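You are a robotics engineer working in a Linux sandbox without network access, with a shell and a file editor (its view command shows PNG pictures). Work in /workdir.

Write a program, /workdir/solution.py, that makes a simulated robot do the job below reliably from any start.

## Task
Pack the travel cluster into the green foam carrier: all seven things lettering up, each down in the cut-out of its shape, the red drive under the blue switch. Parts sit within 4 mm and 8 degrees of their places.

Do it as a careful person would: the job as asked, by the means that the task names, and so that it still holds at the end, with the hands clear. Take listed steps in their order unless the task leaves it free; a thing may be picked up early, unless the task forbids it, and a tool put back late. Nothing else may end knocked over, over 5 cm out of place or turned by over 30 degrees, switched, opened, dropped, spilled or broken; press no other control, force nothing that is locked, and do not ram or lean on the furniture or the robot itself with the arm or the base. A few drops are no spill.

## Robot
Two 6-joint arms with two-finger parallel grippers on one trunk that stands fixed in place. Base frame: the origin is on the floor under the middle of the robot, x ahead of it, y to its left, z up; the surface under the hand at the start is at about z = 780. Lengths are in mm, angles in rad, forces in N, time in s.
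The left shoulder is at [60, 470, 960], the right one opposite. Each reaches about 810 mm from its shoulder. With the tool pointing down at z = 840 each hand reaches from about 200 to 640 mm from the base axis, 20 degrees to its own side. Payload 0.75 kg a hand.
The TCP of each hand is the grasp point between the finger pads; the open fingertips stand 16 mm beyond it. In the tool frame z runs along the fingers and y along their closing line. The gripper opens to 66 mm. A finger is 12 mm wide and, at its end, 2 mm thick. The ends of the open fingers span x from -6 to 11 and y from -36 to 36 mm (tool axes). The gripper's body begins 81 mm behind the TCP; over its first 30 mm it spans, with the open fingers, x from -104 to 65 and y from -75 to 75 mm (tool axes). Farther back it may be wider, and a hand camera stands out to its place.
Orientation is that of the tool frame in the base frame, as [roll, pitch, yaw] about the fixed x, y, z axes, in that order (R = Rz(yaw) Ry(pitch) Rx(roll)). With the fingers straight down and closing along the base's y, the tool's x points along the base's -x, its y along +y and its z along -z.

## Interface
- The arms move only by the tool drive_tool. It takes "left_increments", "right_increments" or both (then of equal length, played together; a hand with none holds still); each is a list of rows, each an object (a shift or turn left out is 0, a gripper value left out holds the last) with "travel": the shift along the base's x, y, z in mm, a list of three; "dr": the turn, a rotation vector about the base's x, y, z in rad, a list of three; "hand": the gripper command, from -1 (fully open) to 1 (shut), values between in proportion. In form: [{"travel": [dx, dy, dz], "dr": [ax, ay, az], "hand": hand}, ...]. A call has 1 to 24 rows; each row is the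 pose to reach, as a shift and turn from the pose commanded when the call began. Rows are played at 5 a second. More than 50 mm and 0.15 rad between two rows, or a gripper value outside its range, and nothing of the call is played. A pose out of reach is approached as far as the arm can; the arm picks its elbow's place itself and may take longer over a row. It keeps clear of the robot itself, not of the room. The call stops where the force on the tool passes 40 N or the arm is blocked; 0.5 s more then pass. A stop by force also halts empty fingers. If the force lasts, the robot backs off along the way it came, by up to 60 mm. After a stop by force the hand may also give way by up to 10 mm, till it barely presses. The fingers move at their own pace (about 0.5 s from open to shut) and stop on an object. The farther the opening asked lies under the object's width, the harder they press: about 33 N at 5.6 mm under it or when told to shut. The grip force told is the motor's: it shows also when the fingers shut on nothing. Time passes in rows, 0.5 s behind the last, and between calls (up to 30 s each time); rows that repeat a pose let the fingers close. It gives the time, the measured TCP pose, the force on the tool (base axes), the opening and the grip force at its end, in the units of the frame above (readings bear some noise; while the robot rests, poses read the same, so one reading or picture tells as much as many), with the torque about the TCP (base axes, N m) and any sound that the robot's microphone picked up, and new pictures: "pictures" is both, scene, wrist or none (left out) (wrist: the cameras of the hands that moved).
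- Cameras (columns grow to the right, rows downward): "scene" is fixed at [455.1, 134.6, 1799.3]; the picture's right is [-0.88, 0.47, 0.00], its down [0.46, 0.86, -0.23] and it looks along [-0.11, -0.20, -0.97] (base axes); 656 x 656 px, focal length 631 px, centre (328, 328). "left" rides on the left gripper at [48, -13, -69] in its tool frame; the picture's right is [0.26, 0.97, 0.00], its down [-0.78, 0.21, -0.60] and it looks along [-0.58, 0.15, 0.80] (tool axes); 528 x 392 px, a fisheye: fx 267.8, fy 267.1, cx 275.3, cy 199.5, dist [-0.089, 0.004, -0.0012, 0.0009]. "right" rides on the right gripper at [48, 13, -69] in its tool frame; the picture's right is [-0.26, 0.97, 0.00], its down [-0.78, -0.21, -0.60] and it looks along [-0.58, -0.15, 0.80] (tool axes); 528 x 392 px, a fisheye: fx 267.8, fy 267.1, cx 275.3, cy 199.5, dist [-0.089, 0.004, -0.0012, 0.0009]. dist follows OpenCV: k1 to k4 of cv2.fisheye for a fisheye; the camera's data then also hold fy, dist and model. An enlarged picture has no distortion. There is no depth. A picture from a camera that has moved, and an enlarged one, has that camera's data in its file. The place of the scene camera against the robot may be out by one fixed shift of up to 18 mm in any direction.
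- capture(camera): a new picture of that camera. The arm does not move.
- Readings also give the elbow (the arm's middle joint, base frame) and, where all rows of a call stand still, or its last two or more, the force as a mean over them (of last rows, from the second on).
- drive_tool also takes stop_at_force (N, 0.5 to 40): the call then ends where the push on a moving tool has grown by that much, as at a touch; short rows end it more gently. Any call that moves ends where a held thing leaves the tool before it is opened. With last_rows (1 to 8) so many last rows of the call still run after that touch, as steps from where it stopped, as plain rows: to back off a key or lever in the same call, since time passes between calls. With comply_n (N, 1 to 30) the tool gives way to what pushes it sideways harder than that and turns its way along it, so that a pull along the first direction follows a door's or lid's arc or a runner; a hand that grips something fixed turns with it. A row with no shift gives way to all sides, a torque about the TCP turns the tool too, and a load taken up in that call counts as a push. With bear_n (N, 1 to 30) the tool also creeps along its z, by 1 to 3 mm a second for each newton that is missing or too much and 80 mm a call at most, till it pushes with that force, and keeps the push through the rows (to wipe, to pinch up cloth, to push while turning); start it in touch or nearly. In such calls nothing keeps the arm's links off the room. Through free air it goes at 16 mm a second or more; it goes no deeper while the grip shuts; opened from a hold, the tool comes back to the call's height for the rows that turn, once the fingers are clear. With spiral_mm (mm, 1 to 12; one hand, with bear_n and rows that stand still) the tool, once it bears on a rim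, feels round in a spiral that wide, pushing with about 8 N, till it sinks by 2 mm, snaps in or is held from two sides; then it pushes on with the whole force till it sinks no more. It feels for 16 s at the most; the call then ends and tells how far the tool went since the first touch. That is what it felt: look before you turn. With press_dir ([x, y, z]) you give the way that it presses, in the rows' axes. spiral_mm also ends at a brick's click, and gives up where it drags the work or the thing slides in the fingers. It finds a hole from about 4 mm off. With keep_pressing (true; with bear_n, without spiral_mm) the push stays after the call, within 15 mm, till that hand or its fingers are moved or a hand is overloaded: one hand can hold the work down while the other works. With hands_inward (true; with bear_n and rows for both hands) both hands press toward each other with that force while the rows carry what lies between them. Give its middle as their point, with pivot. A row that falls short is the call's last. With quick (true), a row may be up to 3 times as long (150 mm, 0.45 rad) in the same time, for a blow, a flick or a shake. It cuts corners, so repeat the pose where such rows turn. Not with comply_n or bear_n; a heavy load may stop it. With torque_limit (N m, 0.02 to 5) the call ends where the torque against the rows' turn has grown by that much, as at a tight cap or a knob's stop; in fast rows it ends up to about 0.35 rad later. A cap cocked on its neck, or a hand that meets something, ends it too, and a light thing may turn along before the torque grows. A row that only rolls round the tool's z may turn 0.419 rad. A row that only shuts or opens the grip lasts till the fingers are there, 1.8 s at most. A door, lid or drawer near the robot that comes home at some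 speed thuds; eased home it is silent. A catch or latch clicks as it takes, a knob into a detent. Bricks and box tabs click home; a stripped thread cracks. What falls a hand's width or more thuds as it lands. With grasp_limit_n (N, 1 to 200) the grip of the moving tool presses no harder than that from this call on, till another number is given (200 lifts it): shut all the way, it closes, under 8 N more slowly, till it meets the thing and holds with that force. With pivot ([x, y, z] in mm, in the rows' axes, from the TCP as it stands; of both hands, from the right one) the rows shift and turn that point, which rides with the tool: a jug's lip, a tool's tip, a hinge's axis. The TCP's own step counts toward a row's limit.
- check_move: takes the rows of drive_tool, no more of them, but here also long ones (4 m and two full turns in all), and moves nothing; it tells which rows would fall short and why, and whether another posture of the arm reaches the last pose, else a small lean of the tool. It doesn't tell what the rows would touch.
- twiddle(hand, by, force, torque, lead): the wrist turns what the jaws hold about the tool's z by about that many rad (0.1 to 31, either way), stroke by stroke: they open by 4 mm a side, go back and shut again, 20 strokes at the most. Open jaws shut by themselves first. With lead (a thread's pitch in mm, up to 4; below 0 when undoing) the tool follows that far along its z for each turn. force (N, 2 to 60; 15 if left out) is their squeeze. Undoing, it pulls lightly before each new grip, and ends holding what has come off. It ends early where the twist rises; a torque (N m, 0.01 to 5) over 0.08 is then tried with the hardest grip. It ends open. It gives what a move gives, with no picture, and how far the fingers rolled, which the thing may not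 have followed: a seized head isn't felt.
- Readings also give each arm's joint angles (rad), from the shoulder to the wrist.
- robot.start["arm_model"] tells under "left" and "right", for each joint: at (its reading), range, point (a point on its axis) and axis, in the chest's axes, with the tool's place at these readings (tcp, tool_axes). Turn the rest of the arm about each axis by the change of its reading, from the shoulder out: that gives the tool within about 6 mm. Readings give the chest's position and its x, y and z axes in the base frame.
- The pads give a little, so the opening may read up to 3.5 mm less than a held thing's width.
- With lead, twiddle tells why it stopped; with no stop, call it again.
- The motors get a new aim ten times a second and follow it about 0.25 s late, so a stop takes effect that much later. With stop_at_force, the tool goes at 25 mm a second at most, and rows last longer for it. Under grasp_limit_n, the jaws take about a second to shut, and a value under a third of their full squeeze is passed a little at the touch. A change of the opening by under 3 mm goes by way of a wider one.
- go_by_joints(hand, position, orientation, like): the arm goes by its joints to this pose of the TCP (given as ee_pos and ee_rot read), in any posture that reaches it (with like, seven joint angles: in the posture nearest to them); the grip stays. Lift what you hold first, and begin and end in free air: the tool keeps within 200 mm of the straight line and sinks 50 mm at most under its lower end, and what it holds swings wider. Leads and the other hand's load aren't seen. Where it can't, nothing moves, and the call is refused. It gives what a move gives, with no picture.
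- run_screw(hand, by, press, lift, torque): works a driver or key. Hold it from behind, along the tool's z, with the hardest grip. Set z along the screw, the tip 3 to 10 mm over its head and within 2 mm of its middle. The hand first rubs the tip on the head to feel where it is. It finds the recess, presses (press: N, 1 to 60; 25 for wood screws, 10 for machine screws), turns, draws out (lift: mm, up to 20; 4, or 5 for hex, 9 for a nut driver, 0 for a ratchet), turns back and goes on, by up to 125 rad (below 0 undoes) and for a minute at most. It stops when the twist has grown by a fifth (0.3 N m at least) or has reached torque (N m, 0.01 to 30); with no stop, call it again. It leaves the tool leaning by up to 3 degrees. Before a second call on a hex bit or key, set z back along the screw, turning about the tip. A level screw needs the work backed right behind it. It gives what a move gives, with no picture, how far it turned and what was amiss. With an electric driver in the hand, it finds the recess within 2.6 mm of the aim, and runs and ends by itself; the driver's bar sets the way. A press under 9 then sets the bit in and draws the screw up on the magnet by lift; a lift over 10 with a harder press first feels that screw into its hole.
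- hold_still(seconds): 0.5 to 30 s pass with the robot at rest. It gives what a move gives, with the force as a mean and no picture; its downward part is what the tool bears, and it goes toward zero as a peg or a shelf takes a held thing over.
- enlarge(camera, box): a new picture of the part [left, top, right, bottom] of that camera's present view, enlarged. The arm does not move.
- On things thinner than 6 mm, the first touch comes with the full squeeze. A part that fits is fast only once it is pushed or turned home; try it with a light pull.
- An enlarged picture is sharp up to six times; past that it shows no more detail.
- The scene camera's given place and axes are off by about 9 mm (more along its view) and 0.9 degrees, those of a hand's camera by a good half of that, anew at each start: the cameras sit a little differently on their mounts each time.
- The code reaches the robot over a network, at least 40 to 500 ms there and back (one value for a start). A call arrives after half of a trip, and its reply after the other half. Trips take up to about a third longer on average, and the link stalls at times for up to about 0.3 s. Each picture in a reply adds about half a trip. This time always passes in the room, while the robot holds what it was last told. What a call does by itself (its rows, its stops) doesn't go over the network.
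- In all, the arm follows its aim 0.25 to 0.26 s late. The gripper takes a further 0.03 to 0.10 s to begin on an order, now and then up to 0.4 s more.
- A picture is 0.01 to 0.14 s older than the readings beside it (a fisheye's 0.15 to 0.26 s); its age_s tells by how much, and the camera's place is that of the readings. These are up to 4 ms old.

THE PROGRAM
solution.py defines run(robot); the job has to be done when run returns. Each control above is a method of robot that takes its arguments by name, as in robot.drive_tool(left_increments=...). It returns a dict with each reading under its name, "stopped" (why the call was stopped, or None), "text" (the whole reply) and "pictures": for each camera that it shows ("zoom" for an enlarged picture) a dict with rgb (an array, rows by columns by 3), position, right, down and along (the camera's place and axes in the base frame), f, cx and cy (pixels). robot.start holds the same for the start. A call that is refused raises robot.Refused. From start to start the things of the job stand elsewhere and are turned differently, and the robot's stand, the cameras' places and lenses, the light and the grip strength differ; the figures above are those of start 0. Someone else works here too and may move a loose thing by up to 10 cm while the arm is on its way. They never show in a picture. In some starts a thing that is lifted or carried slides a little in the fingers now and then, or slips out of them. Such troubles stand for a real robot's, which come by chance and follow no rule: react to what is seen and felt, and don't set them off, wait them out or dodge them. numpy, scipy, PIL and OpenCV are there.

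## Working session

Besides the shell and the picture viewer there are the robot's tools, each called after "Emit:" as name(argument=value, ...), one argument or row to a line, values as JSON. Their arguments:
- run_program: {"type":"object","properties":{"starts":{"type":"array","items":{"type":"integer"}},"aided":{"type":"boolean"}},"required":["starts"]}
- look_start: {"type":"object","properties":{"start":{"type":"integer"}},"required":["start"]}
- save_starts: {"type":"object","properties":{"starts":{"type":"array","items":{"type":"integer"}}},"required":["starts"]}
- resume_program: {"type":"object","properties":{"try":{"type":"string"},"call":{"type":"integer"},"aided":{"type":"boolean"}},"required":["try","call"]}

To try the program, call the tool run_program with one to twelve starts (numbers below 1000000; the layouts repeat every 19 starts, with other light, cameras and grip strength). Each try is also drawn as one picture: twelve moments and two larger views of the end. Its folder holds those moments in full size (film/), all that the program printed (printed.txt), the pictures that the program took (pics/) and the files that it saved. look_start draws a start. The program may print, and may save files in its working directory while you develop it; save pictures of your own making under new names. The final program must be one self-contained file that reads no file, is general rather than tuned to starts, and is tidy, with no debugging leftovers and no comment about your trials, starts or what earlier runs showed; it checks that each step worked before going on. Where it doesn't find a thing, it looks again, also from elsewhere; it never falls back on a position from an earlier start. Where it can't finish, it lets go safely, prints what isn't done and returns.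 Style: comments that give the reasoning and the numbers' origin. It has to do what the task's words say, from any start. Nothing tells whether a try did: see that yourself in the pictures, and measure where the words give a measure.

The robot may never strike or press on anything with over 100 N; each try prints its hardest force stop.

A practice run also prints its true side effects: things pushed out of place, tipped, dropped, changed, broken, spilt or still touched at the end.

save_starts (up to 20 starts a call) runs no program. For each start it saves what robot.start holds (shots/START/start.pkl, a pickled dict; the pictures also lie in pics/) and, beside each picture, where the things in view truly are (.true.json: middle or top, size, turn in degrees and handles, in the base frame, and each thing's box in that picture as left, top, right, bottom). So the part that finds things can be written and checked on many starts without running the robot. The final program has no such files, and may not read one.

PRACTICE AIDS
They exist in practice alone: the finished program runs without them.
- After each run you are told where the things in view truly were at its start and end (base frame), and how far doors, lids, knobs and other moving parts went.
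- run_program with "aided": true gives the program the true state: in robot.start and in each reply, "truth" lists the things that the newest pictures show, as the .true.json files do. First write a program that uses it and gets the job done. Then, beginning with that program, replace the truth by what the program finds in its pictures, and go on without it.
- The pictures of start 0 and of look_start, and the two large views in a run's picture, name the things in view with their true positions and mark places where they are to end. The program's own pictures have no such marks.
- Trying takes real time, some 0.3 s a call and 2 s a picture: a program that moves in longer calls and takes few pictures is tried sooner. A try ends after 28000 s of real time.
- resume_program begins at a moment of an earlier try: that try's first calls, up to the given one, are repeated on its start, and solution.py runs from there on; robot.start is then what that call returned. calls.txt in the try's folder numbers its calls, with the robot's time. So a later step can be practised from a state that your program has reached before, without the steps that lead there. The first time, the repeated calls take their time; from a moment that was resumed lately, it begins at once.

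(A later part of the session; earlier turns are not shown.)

```bash
cd /workdir/dev; cat parts/40_arm.py parts/50_hand.py
```

```text
# ---------------------------------------------------------------- the arms

JOINTS = [0, 1, 3, 4, 5, 6]      # the third of the seven readings is no joint on these arms
FULL_OPENING = 66.0
TRAVEL_HEIGHT = FOAM_TOP + 45    # packed things stand 15 mm proud, and long moves sag up to 17 mm
# A joint that breaks loose from its friction slips on by about twice this (rad), so smaller
# corrections are not worth making.
SLIP = np.array([1.0, 2.0, 2.0, 3.0, 3.0, 3.0]) * 1e-3


class Chain:
    """The arm's kinematics: it swings, pitches at shoulder and elbow, and has a ball wrist.

    The lengths come from the model that the robot gives."""

    def __init__(self, model, chest):
        at, points = np.array(model["at"])[JOINTS], apply(chest, np.array(model["point"])[JOINTS])
        self.limits = np.array(model["range"])[JOINTS]
        self.sense = np.sign(model["axis"][0][2])     # the left arm counts swing and rolls clockwise
        self.shoulder = points[1]
        upper = (points[2] - points[1]) @ about(2, self.sense * at[0])
        self.crank = np.arctan2(upper[0], upper[2]) - at[1]
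        self.upper, self.fore = norm(upper), norm(points[4] - points[2])
        self.hand = norm(apply(chest, model["tcp"]) - points[4])

    def forward(self, angles):
        swing, shoulder, elbow, twist, bend, roll = angles
        upper = about(2, self.sense * swing) @ about(1, shoulder + self.crank)
        fore = upper @ about(1, elbow - self.crank)
        hand = fore @ about(2, self.sense * twist) @ about(1, bend) @ about(2, self.sense * roll)
        return pose(hand, self.shoulder + (self.upper * upper + self.fore * fore + self.hand * hand)[:, 2])

    def wrist(self, m):
        """The wrist's middle for tool pose(s) m, from the shoulder."""
        return m[..., :3, 3] - self.hand * m[..., :3, 2] - self.shoulder

    def bearing(self, m):
        wrist = self.wrist(m)
        return np.arctan2(wrist[..., 1], wrist[..., 0])

    def solve(self, m):
        """The joint angles for tool pose(s) m, elbow up; beyond reach, those of the stretched arm."""
        wrist, a, b = self.wrist(m), self.upper, self.fore
        span = np.clip(norm(wrist), 20, a + b - 1)
        upper = np.arctan2(norm(wrist[..., :2]), wrist[..., 2]) - np.arccos((a * a + span ** 2 - b * b) / (2 * a * span))
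        elbow = np.arccos((span ** 2 - a * a - b * b) / (2 * a * b))
        hand = about(1, -upper - elbow) @ about(2, -self.bearing(m)) @ m[..., :3, :3]
        return np.stack([self.sense * self.bearing(m), upper - self.crank, elbow + self.crank,
                         self.sense * np.arctan2(hand[..., 1, 2], hand[..., 0, 2]),
                         np.arccos(np.clip(hand[..., 2, 2], -1, 1)),
                         self.sense * np.arctan2(hand[..., 2, 1], -hand[..., 2, 0])], -1)

    def slack(self, m):
        """How far pose(s) m are from the end of the arm's reach (mm; a joint's degree counts as 3).

        The wrist also has to stay bent, or its two rolls would spin against each other."""
        angles = self.solve(m)
        room = np.minimum(angles - self.limits[:, 0], self.limits[:, 1] - angles).min(-1)
        room = np.minimum(room, angles[..., 4] - 10 * DEG)
        return np.minimum(self.upper + self.fore - 2 - norm(self.wrist(m)), 3 * room / DEG)

    def heading(self, m):
        """The way along the ground that the hand's camera faces, counted on through the roll's range."""
        rough = self.bearing(m) - self.sense * self.solve(m)[5]
        return rough + wrap(np.arctan2(-m[0, 1], m[1, 1]) - rough)

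    def path(self, begin, end, step):
        """Joint angles from pose to pose, easing in and out, about `step` mm apart.

        The wrist goes straight, which keeps it in reach, and the hand turns about the vertical
        the way that its roll allows."""
        headings, wrists = [self.heading(m) for m in (begin, end)], [self.wrist(m) for m in (begin, end)]
        leans = [about(2, -heading) @ m[:3, :3] for heading, m in zip(headings, (begin, end))]
        spin, tilt = headings[1] - headings[0], turn_vector(leans[1] @ leans[0].T)
        count = max(norm(wrists[1] - wrists[0]) / step, (abs(spin) + norm(tilt)) / min(0.11, step / 100))
        even = np.linspace(0, 1, int(count * 1.25) + 2)[1:]
        out = []
        for share in even - 0.04 * np.sin(2 * np.pi * even):
            rot = about(2, headings[0] + spin * share) @ turn(tilt * share) @ leans[0]
            wrist = self.shoulder + wrists[0] + (wrists[1] - wrists[0]) * share
            angles = self.solve(pose(rot, wrist + self.hand * rot[:, 2]))
            roll = self.sense * (self.sense * angles[0] - headings[0] - spin * share)
            angles[5] = roll + wrap(angles[5] - roll)
            out.append(np.clip(angles, self.limits[:, 0] + 0.01, self.limits[:, 1] - 0.01))
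        return out

    def play(self, angles):
        """How far each joint's aim has to lead it before it moves (rad, measured with slow ramps).

        The shoulder's friction grows with the weight on it, so with the arm's stretch."""
        stretch = norm(self.wrist(self.forward(angles))[:2])
        return np.array([2.7, 2.0 + 0.027 * stretch, 5.0, 3.0, 3.0, 2.7]) * 1e-3


class Arm:
    """One arm. Its methods take and give true poses of the tool in the room."""

    def __init__(self, robot, side):
        self.robot, self.side = robot, side
        start = robot.start
        chest = pose(np.transpose(start["chest axes"]), start["chest position"])
        self.chain = Chain(start["arm_model"][side], chest)
        self.lag = np.zeros(6)            # how far each joint's aim is ahead of the joint
        self.height_error = 0.0           # true height less read height
        self.turn_error = np.zeros(3)     # the same for the turn, in axes that swing with the arm
        self.wood, self.mount_share = None, 0.0
        self.read(start)
        self.mount = inverse(self.reading) @ camera_pose(start["pictures"][side])
        self.given_mount = self.mount
        self.load, self.held = None, None     # the kind of thing in the fingers, and its pose there
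        self.view(start, empty=True)

    def read(self, reply):
        self.angles = np.array(reply[self.side + "_joint angles"])[JOINTS]
        self.reading = self.chain.forward(self.angles)
        self.opening = reply[self.side + "_grip_width"]

    def swing(self, m):
        return about(2, self.chain.bearing(m))

    def corrected(self, m, way):
        error = self.swing(m) @ turn(way * self.turn_error) @ np.swapaxes(self.swing(m), -1, -2)
        return raised(pose(error @ m[..., :3, :3], m[..., :3, 3]), way * self.height_error)

    @property
    def pose(self):
        return self.corrected(self.reading, 1)

    def as_read(self, m):
        return self.corrected(m, -1)

    def slack(self, m):
        return self.chain.slack(self.as_read(m))

    def correct(self, seen, height, yaw=None):
        """Learn the tool's true lean and height from a level thing just seen; gives its true pose."""
        in_tool = inverse(self.pose) @ seen
        true = level(0, 0, height, yaw_of(seen) if yaw is None else yaw) @ inverse(in_tool)
        self.height_error = true[2, 3] - self.reading[2, 3]
        self.turn_error = self.swing(self.reading).T @ difference(true, self.reading)[3:]
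        return self.pose @ in_tool

    def drive(self, aims, opening=None, **options):
        """Send the joints' aims one after the other, as rows of drive_tool."""
        aim = self.angles + self.lag
        poses = [self.chain.forward(aim)]
        for aim in aims:
            last, new = poses[-1], self.chain.forward(aim)
            step = difference(new, last)
            count = int(max(norm(step[:3]) / 49, norm(step[3:]) / 0.147)) + 1    # a row's limits
            poses += [between(last, new, (i + 1) / count) for i in range(count)]
        hand = {} if opening is None else {"hand": float(np.clip(1 - 2 * opening / FULL_OPENING, -1, 1))}
        for first in range(0, len(poses) - 1, 24):
            steps = [difference(m, poses[first]) for m in poses[first + 1:first + 25]]
            rows = [{"travel": step[:3].tolist(), "dr": step[3:].tolist(), **hand} for step in steps]
            reply = self.robot.drive_tool(**{self.side + "_increments": rows}, **options)
            self.read(reply)
            if reply["stopped"]:
                self.lag = np.zeros(6)    # after a stop the robot aims at about where it stands
                raise Stopped(f"the {self.side} arm was stopped: {reply['stopped']}")
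        self.lag = aim - self.angles
        return reply

    def go(self, *targets, step=35.0, opening=None, touching=False):
        """Move straight through poses. Each joint's aim leads it by its play, in the way it moves."""
        path = [self.angles]
        for target in targets:
            if self.slack(target) < 0:
                raise Trouble(f"the {self.side} arm does not reach there")
            path += self.chain.path(self.chain.forward(path[-1]), self.as_read(target), step)
        lead, run, aims = np.clip(self.lag / self.chain.play(self.angles), -1, 1), np.zeros(6), []
        for before, angles in zip(path, path[1:]):
            lead = np.clip(lead + (angles - before) / SLIP, -1, 1)
            run = np.where(run * (angles - before) > 0, run, 0) + angles - before
            aims.append(angles + lead * self.chain.play(angles))
        self.drive(aims, opening)
        if not touching:
            # In free air no joint trails its aim by more than its play, and one that has just slid
            # some way trails by just that. This keeps errors of the reckoning from adding up.
            play = self.chain.play(self.angles)
            self.lag = np.where(np.abs(run) > 0.025, lead * play, np.clip(self.lag, -play, play))

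    def travel(self, target, opening=None):
        """Go to a pose over everything. A load stays low, so that it doesn't fall far if it slips."""
        points = hand_points(self.opening)
        if self.load:
            points = np.vstack([points, apply(self.held, self.load.hull)])
        over = [raised(m, max(0, TRAVEL_HEIGHT - apply(m, points)[:, 2].min())) for m in (self.pose, target)]
        self.go(*[m for m in over if self.slack(m) > 0], target, opening=opening)

    def park(self):
        """Beside the shoulder, where the scene camera sees past the arm."""
        aside = hand_pose(self.chain.shoulder * [1, 1.1, 1] + [160, 0, 140], 0, 0)
        if norm(self.miss(aside)[:3]) > 40:
            self.travel(aside, FULL_OPENING)

    def miss(self, target):
        """What is left to go to a pose: the shift of the fingertips, and the turn."""
        tips = pose(np.eye(3), [0, 0, FINGERTIP])
        return difference(target @ tips, self.pose @ tips)

    def settle(self, target, tolerance, tries=4):
        """Step toward a pose till it is met within the tolerance (3 in mm, 3 in rad)."""
        for _ in range(tries):
            if (np.abs(self.miss(target)) < tolerance).all():
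                break
            self.go(target, step=8.0)

    def grip(self, opening, **options):
        self.drive([self.angles + self.lag] * 2, opening, **options)

    def let_go(self, by):
        """Open just a little, as neighbours and foam are near, and draw back along the fingers."""
        self.load = None
        self.grip(min(self.opening + by, FULL_OPENING))
        back = backed(self.pose, 45)
        self.go(back if self.slack(back) > 0 else shifted(back, -20 * unit(self.chain.wrist(back))), step=12)

    def look(self, empty=False):
        """A picture of the hand camera. It is up to 0.26 s old, so the arm stands still first."""
        return self.view(self.drive([self.angles + self.lag], pictures="wrist"), empty)

    def view(self, reply, empty):
        """The reply's picture less the fingers. Empty fingers also show where the camera sits."""
        view = View(reply["pictures"][self.side], self.pose @ self.mount, self.wood)
        self.wood = view.wood
        if empty and self.mount_share < 0.9:
            tool, share, _ = fit_fingers(view, view.pose @ inverse(self.given_mount), self.opening)
            if share > max(0.6, self.mount_share):
                self.mount, self.mount_share = inverse(tool) @ view.pose, share
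                view.pose = self.pose @ self.mount
        return view.without([apply(self.pose, finger(part, side, self.opening))
                             for part in FINGER_PARTS for side in (-1, 1)])


# ---------------------------------------------------------------- the hand's poses and its room

PAD = np.array([4.2, 0, FINGERTIP])    # the middle between the fingertips, in the tool frame
# From enlarged side views: a finger from the tip up (z, thickness, least x, greatest x), then the
# front edges of the fingers' rail, of the housing on the hand's back and of the camera.
FINGER_PROFILE = [(16, 2, -1, 9), (11, 4, -3, 10), (6, 7, -4, 11), (0, 10, -7, 12), (-8, 13, -10, 14),
                  (-20, 19, -14, 16), (-40, 28, -21, 20)]
FINGER_SKIN = np.array([(x, y, z) for z, thick, *xs in FINGER_PROFILE for x in xs for y in (0, thick)])
BODY = np.array([(x, y, -78) for x in (-24, 34) for y in (-77, -50, 50, 77)]
                + [(x, y, z) for x, z in [(-104, -92), (-85, -98), (60, -68)] for y in np.linspace(-28, 28, 5)])


def hand_points(opening):
    return np.vstack([finger(FINGER_SKIN, side, opening) for side in (-1, 1)] + [BODY])


def hand_pose(point, heading, lean):
    """The tool with its fingertips at a point, leaning about the line that they close along.

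    With a lean below 0 the wrist goes the way that the camera faces, and the camera comes to look
    from straight above; the other way it soon sees too little of what lies under the hand."""
    rot = about(2, heading) @ about(1, -lean) @ np.diag([-1.0, 1, -1])
    return pose(rot, point - rot @ PAD)


def backed(m, by):
    return shifted(m, -by * m[..., :3, 2])


def pinch(top, depth, heading, lean):
    """The tool round the middle of a top face, the 10 mm wide tips reaching `depth` under it."""
    return backed(hand_pose(top, heading, lean), -(depth - 5 * abs(np.sin(lean))) / np.cos(lean))


def grip_on(kind, lean):
    """The tool in a thing's frame. The cut-outs leave no finger room, so only what stays above
    them is held: 10 mm, or 8 mm of the drive, which goes in under the foam's top."""
    return pinch(UP * kind.height, 8 if kind is DRIVE else 10, 0.0, lean)


def opening_for(width):
    return min(width + 16, FULL_OPENING)


def hook_tilts(kind):
    """The slopes along and across a thing that put the far ends of its edges 8 mm higher."""
    return np.array([0, 18 * DEG]) if kind.round else np.minimum(8 / kind.size[:2], 16 * DEG)


def low_corners(kind):
    return np.array([(0, 1), (0, -1)] if kind.round else [(1, 1), (1, -1), (-1, 1), (-1, -1)])


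def hooked(kind, corner, inset, depth, share):
    """A thing over its cut-out with one lower corner `depth` down in it and `inset` off the walls.

    The arms stop about 2 mm off their aim, more than the clearance. Tilted (share 1), the corner
    enters although the rest still overhangs, and the walls then lead the thing to its place."""
    half, rise = kind.size[:2] / 2, hook_tilts(kind) * share
    rot = turn([-corner[1] * rise[1], corner[0] * rise[0], 0])
    return pose(rot, np.r_[corner * (half + CLEARANCE - inset), -depth] - rot @ np.r_[corner * half, 0])


def upright(kind, seen):
    """A seen pose set level about its top's middle."""
    return level(*(apply(seen, UP * kind.height) - UP * kind.height), yaw_of(seen))


def gap_to(points, kind, at):
    """How far each set of points (..., n, 3) stays beside or above a level thing at pose(s) `at`."""
    local = apply(inverse(at), points)
    beside = norm(np.maximum(np.abs(local[..., :2]) - kind.size[:2] / 2 + kind.radius, 0)) - kind.radius
    return np.maximum(beside, local[..., 2] - kind.height).min(-1, initial=99)


def footprint(kind):
    return along_edges(rounded_ring(kind.length, kind.width, kind.radius, 0), 10.0)[0]


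def slanted_grips(kind):
    """(cost, tool, opening): grips that only straddle a thing, and so reach farther than a square one.

    The fingers may meet it askew and off its middle, and one may be higher than the other."""
    ends = max(kind.length / 2 - 20, 0)
    for lean, skew, roll, along, opening in itertools.product(
            (0, -20, -30, -38), range(-40, 41, 10), range(-18, 19, 6), (-ends, 0, ends),
            (opening_for(kind.width), FULL_OPENING)):
        tool = pose(about(2, skew * DEG) @ about(0, roll * DEG), [along, 0, 0]) @ hand_pose(0, 0, lean * DEG)
        fingers = apply(tool, hand_points(opening)[:-len(BODY)]).reshape(2, -1, 3)
        lowest = fingers[..., 2].min(1)
        # The lower fingertip comes to 2 mm over the table, and the hand's middle to the thing's top.
        shift = UP * (2 - lowest.min())
        shift += about(2, skew * DEG)[:, 1] * np.tan(roll * DEG) * (0.8 * kind.height - shift[2])
        if lowest.max() + shift[2] < kind.height - 5 and gap_to(fingers + shift, kind, np.eye(4)).min() > 4:
            yield (roll / 6) ** 2 + (skew / 20) ** 2 + (lean / 25) ** 2 + abs(along) / 20, shifted(tool, shift), opening
```

```bash
cd /workdir/dev; cat parts/60_plan.py harness.py
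```

```text
# ---------------------------------------------------------------- choosing the next step
# Much of the carrier and some things lie beyond the reach of an upright hand. So a hand may lean,
# a thing may be set down for the other hand, and the carrier may be drawn nearer. Each way has a
# cost that stands for its risk; a step that costs NEVER or more cannot be made.

NEVER = 100.0
SET_DOWN_COST, DRAG_COST, RETURN_COST = 6.0, 6.0, 3.0
LEANS = np.array([0, -10, 10, -20, -26, -33]) * DEG
LEAN_COSTS = (LEANS / (12 * DEG)) ** 2
STEEPEST = 37 * DEG     # at this lean the housing is only 22 mm higher than the fingertips
CLUTTER_TOP = TABLE + 25

Piece = namedtuple("Piece", "kind pose")
Grip = namedtuple("Grip", "arm tool opening width name")     # tool: in the frame of what is taken
Carry = namedtuple("Carry", "piece grip pocket spot")        # into the pocket, or else to the spot
Drag = namedtuple("Drag", "piece grip goal")                 # of the piece, or else of the carrier
Option = namedtuple("Option", "cost step later in_way")      # for a piece and its pocket


class Layout:
    """What lies where, as far as it is known."""

    def __init__(self):
        self.carrier, self.home, self.table, self.loose, self.packed = None, None, None, [], []
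        self.clutter = np.zeros((0, 3))     # points of the table that other things cover

    def note_start(self):
        """The table's edge is hard to see, but all between the things is surely table."""
        points = np.vstack([apply(at, footprint(kind)) for kind, at in self.pieces()])
        self.home, self.table = self.carrier, ConvexHull(points[:, :2]).equations

    def overhang(self, points):
        return (points[..., :2] @ self.table[:, :2].T + self.table[:, 2]).max((-1, -2))

    def astray(self, carriers):
        """How far carrier pose(s) are from where it stood, as a share of 5 cm or of 30 degrees."""
        return np.maximum(norm(carriers[..., :2, 3] - self.home[:2, 3]) / 50,
                          np.abs(wrap(yaw_of(carriers) - yaw_of(self.home))) / (30 * DEG))

    def packed_pieces(self, carrier, but=None):
        return [Piece(pocket.kind, carrier @ pocket.floor) for pocket in self.packed if pocket is not but]

    def pieces(self, but=None):
        return ([piece for piece in self.loose if piece is not but] + self.packed_pieces(self.carrier)
                + [carrier_piece(self.carrier)])

    def on_carrier(self, at):
        return gap_to(at[None, :3, 3] * [1, 1, 0], *carrier_piece(self.carrier)) < 0

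    def clutter_gap(self, points):
        beside = cKDTree(self.clutter[:, :2]).query(points[..., :2], distance_upper_bound=99)[0]
        return np.maximum(beside, points[..., 2] - CLUTTER_TOP).min(-1)


def carrier_piece(at):
    return Piece(CARRIER, raised(at, -CARRIER.height))


def reach_cost(arm, tools):
    """14 mm of reach are kept for what the scene camera errs, also 60 mm higher, on the way there."""
    slack = arm.slack(raised(tools, 60))
    return np.maximum(35 - slack, 0) / 8 + (slack < 14) * (NEVER + (14 - slack) / 4)


def room_cost(points, pieces):
    gap = np.min([gap_to(points, *piece) for piece in pieces] + [np.full(points.shape[:-2], 99)], 0)
    return np.maximum(12 - gap, 0) / 1.5 + (gap < 2) * NEVER


def keeps_off(gaps, least):
    """Whether each way, given by its gaps from first to last, keeps a gap or at least its first one."""
    return gaps.min(-1) >= np.minimum(least, gaps[..., 0] - 2)


class Planner:
    def __init__(self, arms, layout):
        self.arms, self.layout = arms, layout
        self.setbacks = Counter()     # failures by a grip's name; each makes that grip dearer
        self.set_downs = Counter()    # by kind

    def hand_room_cost(self, tools, opening, pieces):
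        """A shadow may pass for clutter, so clutter alone forbids no grip."""
        points = apply(tools, hand_points(opening))
        return room_cost(points, pieces) + 2 * np.maximum(12 - self.layout.clutter_gap(points), 0)

    def grip_costs(self, kind, poses, pieces=None):
        """The costs of holding a thing at these poses, by [pose, arm, lean, like turn]."""
        tools = poses[:, None, None] @ kind.like_turns @ np.array([grip_on(kind, lean) for lean in LEANS])[:, None]
        costs = np.stack([reach_cost(arm, tools) for arm in self.arms], 1)
        if pieces is not None:
            some, room = costs.min(1) < NEVER, np.zeros(tools.shape[:3])
            room[some] = self.hand_room_cost(tools[some], opening_for(kind.width), pieces)
            costs += room[:, None]
        return costs

    def lean_costs(self, kind):
        return LEAN_COSTS + [[5 * self.setbacks[kind, arm.side, lean] for lean in range(len(LEANS))]
                             for arm in self.arms]

    def pick_costs(self, piece, among_others=True):
        pieces = self.layout.pieces(but=piece)
        if self.layout.on_carrier(piece.pose):
            pieces = pieces[:-1]      # the fingertips then stop at the foam's top
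        costs = self.grip_costs(piece.kind, piece.pose[None], pieces if among_others else None)[0]
        return costs + self.lean_costs(piece.kind)[..., None]

    def place_costs(self, pocket, carriers):
        too_steep = hook_tilts(pocket.kind)[0] - LEANS > STEEPEST
        return self.grip_costs(pocket.kind, carriers @ pocket.rim).min(-1) + 10 * NEVER * too_steep

    def grip(self, kind, costs):
        """The cheapest grip of costs by [arm, lean, like turn]."""
        arm, lean, like = np.unravel_index(np.argmin(costs), costs.shape)
        return Grip(self.arms[arm], kind.like_turns[like] @ grip_on(kind, LEANS[lean]),
                    opening_for(kind.width), kind.width, (kind, self.arms[arm].side, lean))

    def handles(self):
        """(cost, grip) for dragging: on the outer wall beside an empty cut-out, or on a packed thing."""
        layout, holds = self.layout, []
        for pocket in POCKETS[1:]:
            if pocket in layout.packed:
                holds += [(raised(pocket.floor @ like, pocket.kind.height), pocket.kind.width, pocket)
                          for like in pocket.kind.like_turns]
                continue
            middle, half = pocket.rim[:2, 3], np.abs(pocket.rim[:2, :2]) @ pocket.size / 2
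            for axis, way in itertools.product((0, 1), (-1, 1)):
                wall = CARRIER.size[axis] / 2 - way * middle[axis] - half[axis]
                if wall < 42:
                    place = middle + np.eye(2)[axis] * way * (half[axis] + wall / 2)
                    place[0] += 30 * (pocket is SWITCH_POCKET)     # beside the notch
                    holds += [(level(*place, 0, (axis + like) * np.pi / 2), wall, pocket) for like in (1, 3)]
        for (top, width, pocket), lean in itertools.product(holds, LEANS):
            tool = top @ pinch(0, 8, 0, lean)
            others = [piece for piece in layout.packed_pieces(layout.carrier, but=pocket) if piece.kind is not DRIVE]
            cost = (lean / (17 * DEG)) ** 2 + (pocket in layout.packed) + self.hand_room_cost(
                layout.carrier @ tool, opening_for(width), others + layout.loose)
            for arm in self.arms:
                grip = Grip(arm, tool, opening_for(width), width, (pocket, arm.side))
                whole = cost + reach_cost(arm, layout.carrier @ tool) + 5 * self.setbacks[grip.name]
                if whole < NEVER:
                    yield whole, grip

    def drags(self, shifts):
        """For shifts (x, y, yaw) of the carrier: its ways as six poses each, their costs and grips."""
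        layout = self.layout
        steps = shifts[:, None] * np.linspace(0, 1, 6)[:, None]
        ways = pose(about(2, yaw_of(layout.carrier) + steps[..., 2]), layout.carrier[:3, 3] + steps * [1, 1, 0])
        costs, grips = np.full(len(ways), np.inf), np.full(len(ways), None)
        # The carrier trails the hand by up to 10 mm and 4 degrees, hence the 25 mm.
        free = keeps_off(gap_to(layout.clutter, CARRIER, ways), 25)
        free &= layout.overhang(apply(ways[:, -1], rounded_ring(*FOAM, 0, 0)[::5])) < 40
        for cost, grip in sorted(self.handles(), key=lambda handle: handle[0])[:24]:
            new = np.full(len(ways), np.inf)
            new[free] = cost + reach_cost(grip.arm, ways[free][:, [2, 4, 5]] @ grip.tool).max(1)
            for better in np.flatnonzero((new < costs) & (new < NEVER)):
                costs[better], grips[better] = new[better], grip
        return ways, costs, grips

    def spots(self, kind, pieces):
        """Poses for a thing on the table, 20 mm clear of the pieces and the clutter."""
        layout = self.layout
        yaws = np.arange(0, kind.period - 0.01, np.pi / 8)
        points = grid((450, 0), 560, 16, TABLE).reshape(-1, 3)
        points = points[layout.overhang(points[:, None]) < -10]
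        poses = pose(about(2, np.repeat(yaws, len(points))), np.tile(points, (len(yaws), 1)))
        for piece in reversed(pieces):
            poses = poses[gap_to(apply(poses, footprint(kind)), *piece) > 20]
        outlines = apply(poses, footprint(kind))
        return poses[(layout.overhang(outlines) < 2) & (layout.clutter_gap(outlines) > 20)]

    def relay(self, piece, places, way=()):
        """(cost, step) of setting a thing down where a hand can go on with it, off the carrier's way."""
        kind, picks = piece.kind, self.pick_costs(piece)
        pieces = self.layout.pieces(but=piece) + [carrier_piece(at) for at in way]
        spots = self.spots(kind, pieces)
        if not len(spots):
            return np.inf, None
        for near in (None, pieces):     # first by reach alone, then the best of those with the hand's room
            holds = self.grip_costs(kind, spots, near).min(-1)
            costs = ((holds + picks.min(-1)).min((1, 2)) + (holds + places + self.lean_costs(kind)).min((1, 2))
                     + norm(spots[:, :2, 3] - piece.pose[:2, 3]) / 200)
            order = np.argsort(costs)[:120]
            spots, holds, costs = spots[order], holds[order], costs[order]
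        return (costs[0] + SET_DOWN_COST * (1 + self.set_downs[kind] / 2),
                Carry(piece, self.grip(kind, picks + holds[0][..., None]), None, spots[0]))

    def pull(self, piece):
        """The step that slides a thing to where it can be lifted, or None."""
        (kind, at), others, best = piece, self.layout.pieces(but=piece), (NEVER, None)
        costs, tools, openings = (np.array(part) for part in zip(*slanted_grips(kind)))
        tools = kind.like_turns[:, None] @ tools
        for arm in self.arms:
            back = np.arctan2(*(arm.chain.shoulder - at[:3, 3])[1::-1])
            shifts = np.array([about(2, back + aside * DEG)[:, 0] * length
                               for aside in range(-75, 76, 15) for length in (40, 60, 80, 100, 120)])
            steps = shifts[:, None] * np.linspace(0, 1, 5)[:, None]
            outlines = apply(at, footprint(kind)) + steps[:, :, None]
            gaps = np.min([gap_to(outlines, *other) for other in others] + [self.layout.clutter_gap(outlines)], 0)
            goals = np.array([shifted(at, shift) for shift in shifts])
            ends = (self.grip_costs(kind, goals, others).min(-1) + LEAN_COSTS).min((1, 2)) + norm(shifts) / 30
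            ends += NEVER * ~keeps_off(gaps, 15)
            starts = costs + reach_cost(arm, at @ tools)
            for like, number in list(zip(*np.unravel_index(np.argsort(starts, None), starts.shape)))[:30]:
                tool, name = tools[like, number], (kind, arm.side, like, number)
                hands = np.array([at, between(at, goals[ends.argmin()], 0.5), goals[ends.argmin()]]) @ tool
                cost = (costs[number] + ends.min() + 5 * self.setbacks[name] + reach_cost(arm, hands).max()
                        + self.hand_room_cost(hands, openings[number], others).max())
                if cost < best[0]:
                    best = cost, Drag(piece, Grip(arm, tool, openings[number], kind.width, name), goals[ends.argmin()])
        return best[1]

    def option(self, piece, pocket, ways, shared):
        """How a piece gets into a pocket now, and what it would cost after each way of the carrier."""
        kind, places = piece.kind, self.place_costs(pocket, ways[:, -1])
        costs = self.pick_costs(piece) + places[0][..., None]
        cost, step = costs.min(), Carry(piece, self.grip(kind, costs), pocket, None)
        if cost > SET_DOWN_COST:
            cost, step = min((cost, step), self.relay(piece, places[0]), key=lambda pair: pair[0])
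        picks = self.pick_costs(piece, among_others=False).min(-1)
        legs = picks.min(1)[:, None] + (places + self.lean_costs(kind)).min(2)[:, None]    # [way, arm, next arm]
        relayed = (legs + (1 - np.eye(2)) * np.where(shared, 3, NEVER)[:, None, None]).min((1, 2)) + SET_DOWN_COST
        in_way = ~keeps_off(gap_to(apply(piece.pose, footprint(kind)), CARRIER, ways), 30)
        in_way &= ~self.layout.on_carrier(piece.pose)
        later = np.where(in_way, relayed + 1, np.minimum((picks + places).min((1, 2)), relayed))
        return Option(cost, step, np.r_[cost, later[1:]], in_way)

    def next_step(self):
        """The first step of the cheapest plan that packs some things, drags once and packs the rest."""
        layout = self.layout
        for piece in layout.loose:
            if self.pick_costs(piece, among_others=False).min() >= NEVER and self.pull(piece):
                return self.pull(piece)
        marks = np.arange(-160, 161, 20)
        shifts = np.array(sorted(itertools.product(marks[:11], marks, np.arange(-45, 46, 15) * DEG), key=norm))
        ways, totals, grips = self.drags(shifts)
        totals += DRAG_COST + norm(shifts * [1, 1, 120]) / 25 + RETURN_COST * (layout.astray(ways[:, -1]) > 0.8)
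        totals[0] = 0     # the first way is to stay
        ways, grips, totals = (values[np.isfinite(totals)] for values in (ways, grips, totals))

        # A thing can change hands only where the carrier leaves room in the reach of both.
        shared = self.spots(NODE, [])
        shared = shared[self.grip_costs(NODE, shared)[:, :, :4].min((2, 3)).max(1) < NEVER][::3]
        shared = gap_to(apply(shared, footprint(NODE)[::3]), CARRIER, ways[:, -1:]).max(1, initial=0) > 25
        options = {(number, pocket): self.option(piece, pocket, ways, shared)
                   for number, piece in enumerate(layout.loose) for pocket in POCKETS
                   if pocket.kind is piece.kind and pocket not in layout.packed}

        plans = []
        nodes = [pair for pair in options if pair[1].kind is NODE]     # they may go into either cut-out
        count = min(len({number for number, _ in nodes}), len({pocket for _, pocket in nodes}))
        for some in itertools.combinations(nodes, count):
            if len(set(sum(some, ()))) == 2 * count:
                chosen = {pocket: option for (number, pocket), option in options.items()
                          if (number, pocket) in some or pocket.kind is not NODE}
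                first = {pocket: option.cost < np.minimum(option.later + 1.5, NEVER) for pocket, option in chosen.items()}
                if SWITCH_POCKET in first and DRIVE_POCKET not in layout.packed:
                    first[SWITCH_POCKET] &= first.get(DRIVE_POCKET, False)
                sums = totals + sum(np.where(first[pocket], option.cost, option.later) for pocket, option in chosen.items())
                plans += [(sums[way], way, chosen, first) for way in np.argsort(sums)[:8] if sums[way] <= sums[0]]
        for _, way, chosen, first in sorted(plans, key=lambda plan: plan[0]):
            ready = [option for pocket, option in chosen.items() if first[pocket][way]
                     and (pocket is not SWITCH_POCKET or DRIVE_POCKET in layout.packed)]
            if ready:
                return min(ready, key=lambda option: option.cost).step
            blockers = [(option.step.piece, pocket) for pocket, option in chosen.items() if option.in_way[way]]
            if way and not blockers:
                return Drag(None, grips[way], ways[way, -1])
            for piece, pocket in blockers:
                cost, step = self.relay(piece, self.place_costs(pocket, ways[way, -1:])[0], ways[way, 1:])
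                if cost < NEVER:
                    return step
        # What is hemmed in by its neighbours may still be slid free.
        return next(filter(None, (self.pull(piece) for piece in layout.loose
                                  if self.pick_costs(piece).min() >= NEVER)), None)

    def way_home(self):
        """The drag that brings the carrier nearest to where it stood, or None."""
        layout = self.layout
        whole = difference(layout.home, layout.carrier)[[0, 1, 5]]
        shares = (1, 0.8, 0.6, 0.4, 0.2)
        ways, costs, grips = self.drags(np.array([whole * [x, y, yaw] for x, y, yaw in itertools.product(shares, repeat=3)]))
        for kind, at in layout.loose:
            costs[~keeps_off(gap_to(apply(at, footprint(kind)), CARRIER, ways), 25)] = np.inf
        best = np.argmin(costs + 20 * layout.astray(ways[:, -1]))
        return Drag(None, grips[best], ways[best, -1]) if np.isfinite(costs[best]) else None


# ---- dev harness
import os, pickle, time, sys, builtins
np.set_printoptions(precision=1, suppress=True, linewidth=220)
U6 = np.array([1, 1, 1, 57.3, 57.3, 57.3])
os.makedirs('dbg', exist_ok=True)
_log = open('log.txt', 'w'); _n = [0]; _last = [None, None]; _R = {}; _moves = []
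def log(*a): builtins.print(*a, file=_log, flush=True)
def print(*a): builtins.print(*a); log('!!', *a)
def _canvas(view):
    if _last[0] is not view.rgb:
        _n[0] += 1; _last[:] = [view.rgb, view.rgb.copy(), []]
    return _last[1]
_fits = {}
_ft, _fc, _go, _bf, _drive = fit_thing, fit_carrier, Arm.go, best_fit, Arm.drive
def fit_thing(view, kind, at, doubt, sunk_to=-np.inf):
    r = _ft(view, kind, at, doubt, sunk_to); _fits[id(r)] = (r, view, kind, at, doubt, sunk_to); return r
def fit_carrier(view, at, doubt):
    r = _fc(view, at, doubt); _fits[id(r)] = (r, view, None, at, doubt, None); return r
def best_fit(fits):
    seen = []
    r = _bf(seen.append(f) or f for f in fits)
    if id(r) not in _fits: log('      no fit', len(seen)); return r
    _, view, kind, at, doubt, sunk = _fits[id(r)]; at0 = _fits.get(id(seen[0]), (0, 0, 0, at))[3]
    im = _canvas(view)
    if kind: h = apply(r[0], kind.hull); h[:, 2] = np.maximum(h[:, 2], sunk); pts = along_edges(view.silhouette(h), 1.5)[0]
    else: pts = apply(r[0], FOAM_EDGES[0])
    for x, y in np.round(view.project(pts)).astype(int):
        if 0 <= x < im.shape[1] and 0 <= y < im.shape[0]: im[y, x] = ((0, 255, 255) if kind else (255, 0, 255)) if view.clear[y, x] else (90, 90, 90)
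    cv2.imwrite(f'dbg/{_n[0]:03d}.png', im[..., ::-1])
    _last[2].append((kind and kind.name, at0, doubt, sunk, np.packbits(view.clear > 0), tuple(r)))
    pickle.dump(({k: v for k, v in view.__dict__.items() if k in ('pose', 'rgb', 'bend', 'focal', 'centre', 'wood')}, _last[2]), open(f'dbg/{_n[0]:03d}.pkl', 'wb'))
    log(f'      #{_n[0]} {"S" if view.bend is None else "W"} {kind.name if kind else "carrier"} at', r[0][:3, 3], f'yaw {yaw_of(r[0])/DEG:.1f} tilt {tilt_of(r[0])/DEG:.1f} moved', difference(inverse(at0) @ r[0], np.eye(4)) * U6, f'q {r[1]:.2f} {r[2]} n{len(seen)}')
    if len(_fits) > 200: _fits.clear()
    return r
def _go2(self, *t, **k):
    a0, l0 = self.angles, self.lag
    _go(self, *t, **k)
    _moves.append((self.side, a0, l0, self.chain.solve(self.as_read(t[-1])), self.angles, bool(k.get('touching')), bool(self.load), k.get('step', 35)))
    log(f'    go {self.side}', t[-1][:3, 3], 'miss', self.miss(t[-1]) * U6, f'open {self.opening}', 'T' if k.get('touching') else '')
Arm.go = _go2
def _wrap(cls, name, before=None, after=None):
    f = getattr(cls, name)
    def g(self, *a, **k):
        if before: before(self, *a, **k)
        r = f(self, *a, **k)
        if after: after(self, r, *a, **k)
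        return r
    setattr(cls, name, g)
def _step(job, st):
    g = st.grip; lean = Rotation.from_matrix((g.tool @ np.diag([-1, 1, -1, 1]))[:3, :3]).as_euler('ZXY', degrees=True)
    if isinstance(st, Drag): d = f"drag {st.piece.kind.name if st.piece else 'carrier'} {difference(st.goal, st.piece.pose if st.piece else job.layout.carrier)[[0, 1, 5]] * U6[[0, 1, 5]]}"
    else: d = f"{'pack' if st.pocket else 'relay'} {st.piece.kind.name} from {st.piece.pose[:3, 3]}" + ('' if st.pocket else f' to {st.spot[:2, 3]}')
    log(f'== {d} {g.arm.side} lean {-lean[2]:.0f} t={time.time() - _R["t"]:.0f}')
_wrap(Job, 'attempt', _step, lambda *a: pickle.dump(_moves, open('moves.pkl', 'wb')))
def _ins(job, arm, pocket, rim, corner): _R['rim'] = rim; _R['corner'] = corner; log('  -- insert corner', corner)
_wrap(Job, 'insert', _ins, lambda job, r, *a: log('  -- inserted', r))
def _watch(job, r, arm, *a, **k):
    rel = inverse(_R['rim']) @ r; half = arm.load.size[:2] / 2; low = apply(rel, np.r_[_R['corner'] * half, 0])
    log('   rel', difference(rel, np.eye(4)) * U6, 'gap', half + CLEARANCE - _R['corner'] * low[:2], f'depth {-low[2]:.1f}', 'held', apply(arm.held, UP * arm.load.height), 'err', arm.turn_error / DEG, round(arm.height_error, 1))
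_wrap(Job, 'watch', None, _watch)
def _surv(job, r):
    L = job.layout; log('  survey', 'carrier', L.carrier[:2, 3], round(yaw_of(L.carrier) / DEG, 1), [(p.kind.name.split()[1], *p.pose[:3, 3].round().tolist(), round(yaw_of(p.pose) / DEG)) for p in L.loose], 'clutter', len(L.clutter), 'packed', len(L.packed))
    if not _R.get('c'): _R['c'] = 1; pickle.dump((L.clutter, L.table, job.scene_shift), open('clutter.pkl', 'wb'))
_wrap(Job, 'survey', None, _surv)
_wrap(Job, 'calibrate', lambda job: _R.update(t=time.time()), lambda job, r: log('  shift', job.scene_shift, [(a.turn_error / DEG, round(a.height_error, 1), round(a.mount_share, 2)) for a in job.arms]))
```

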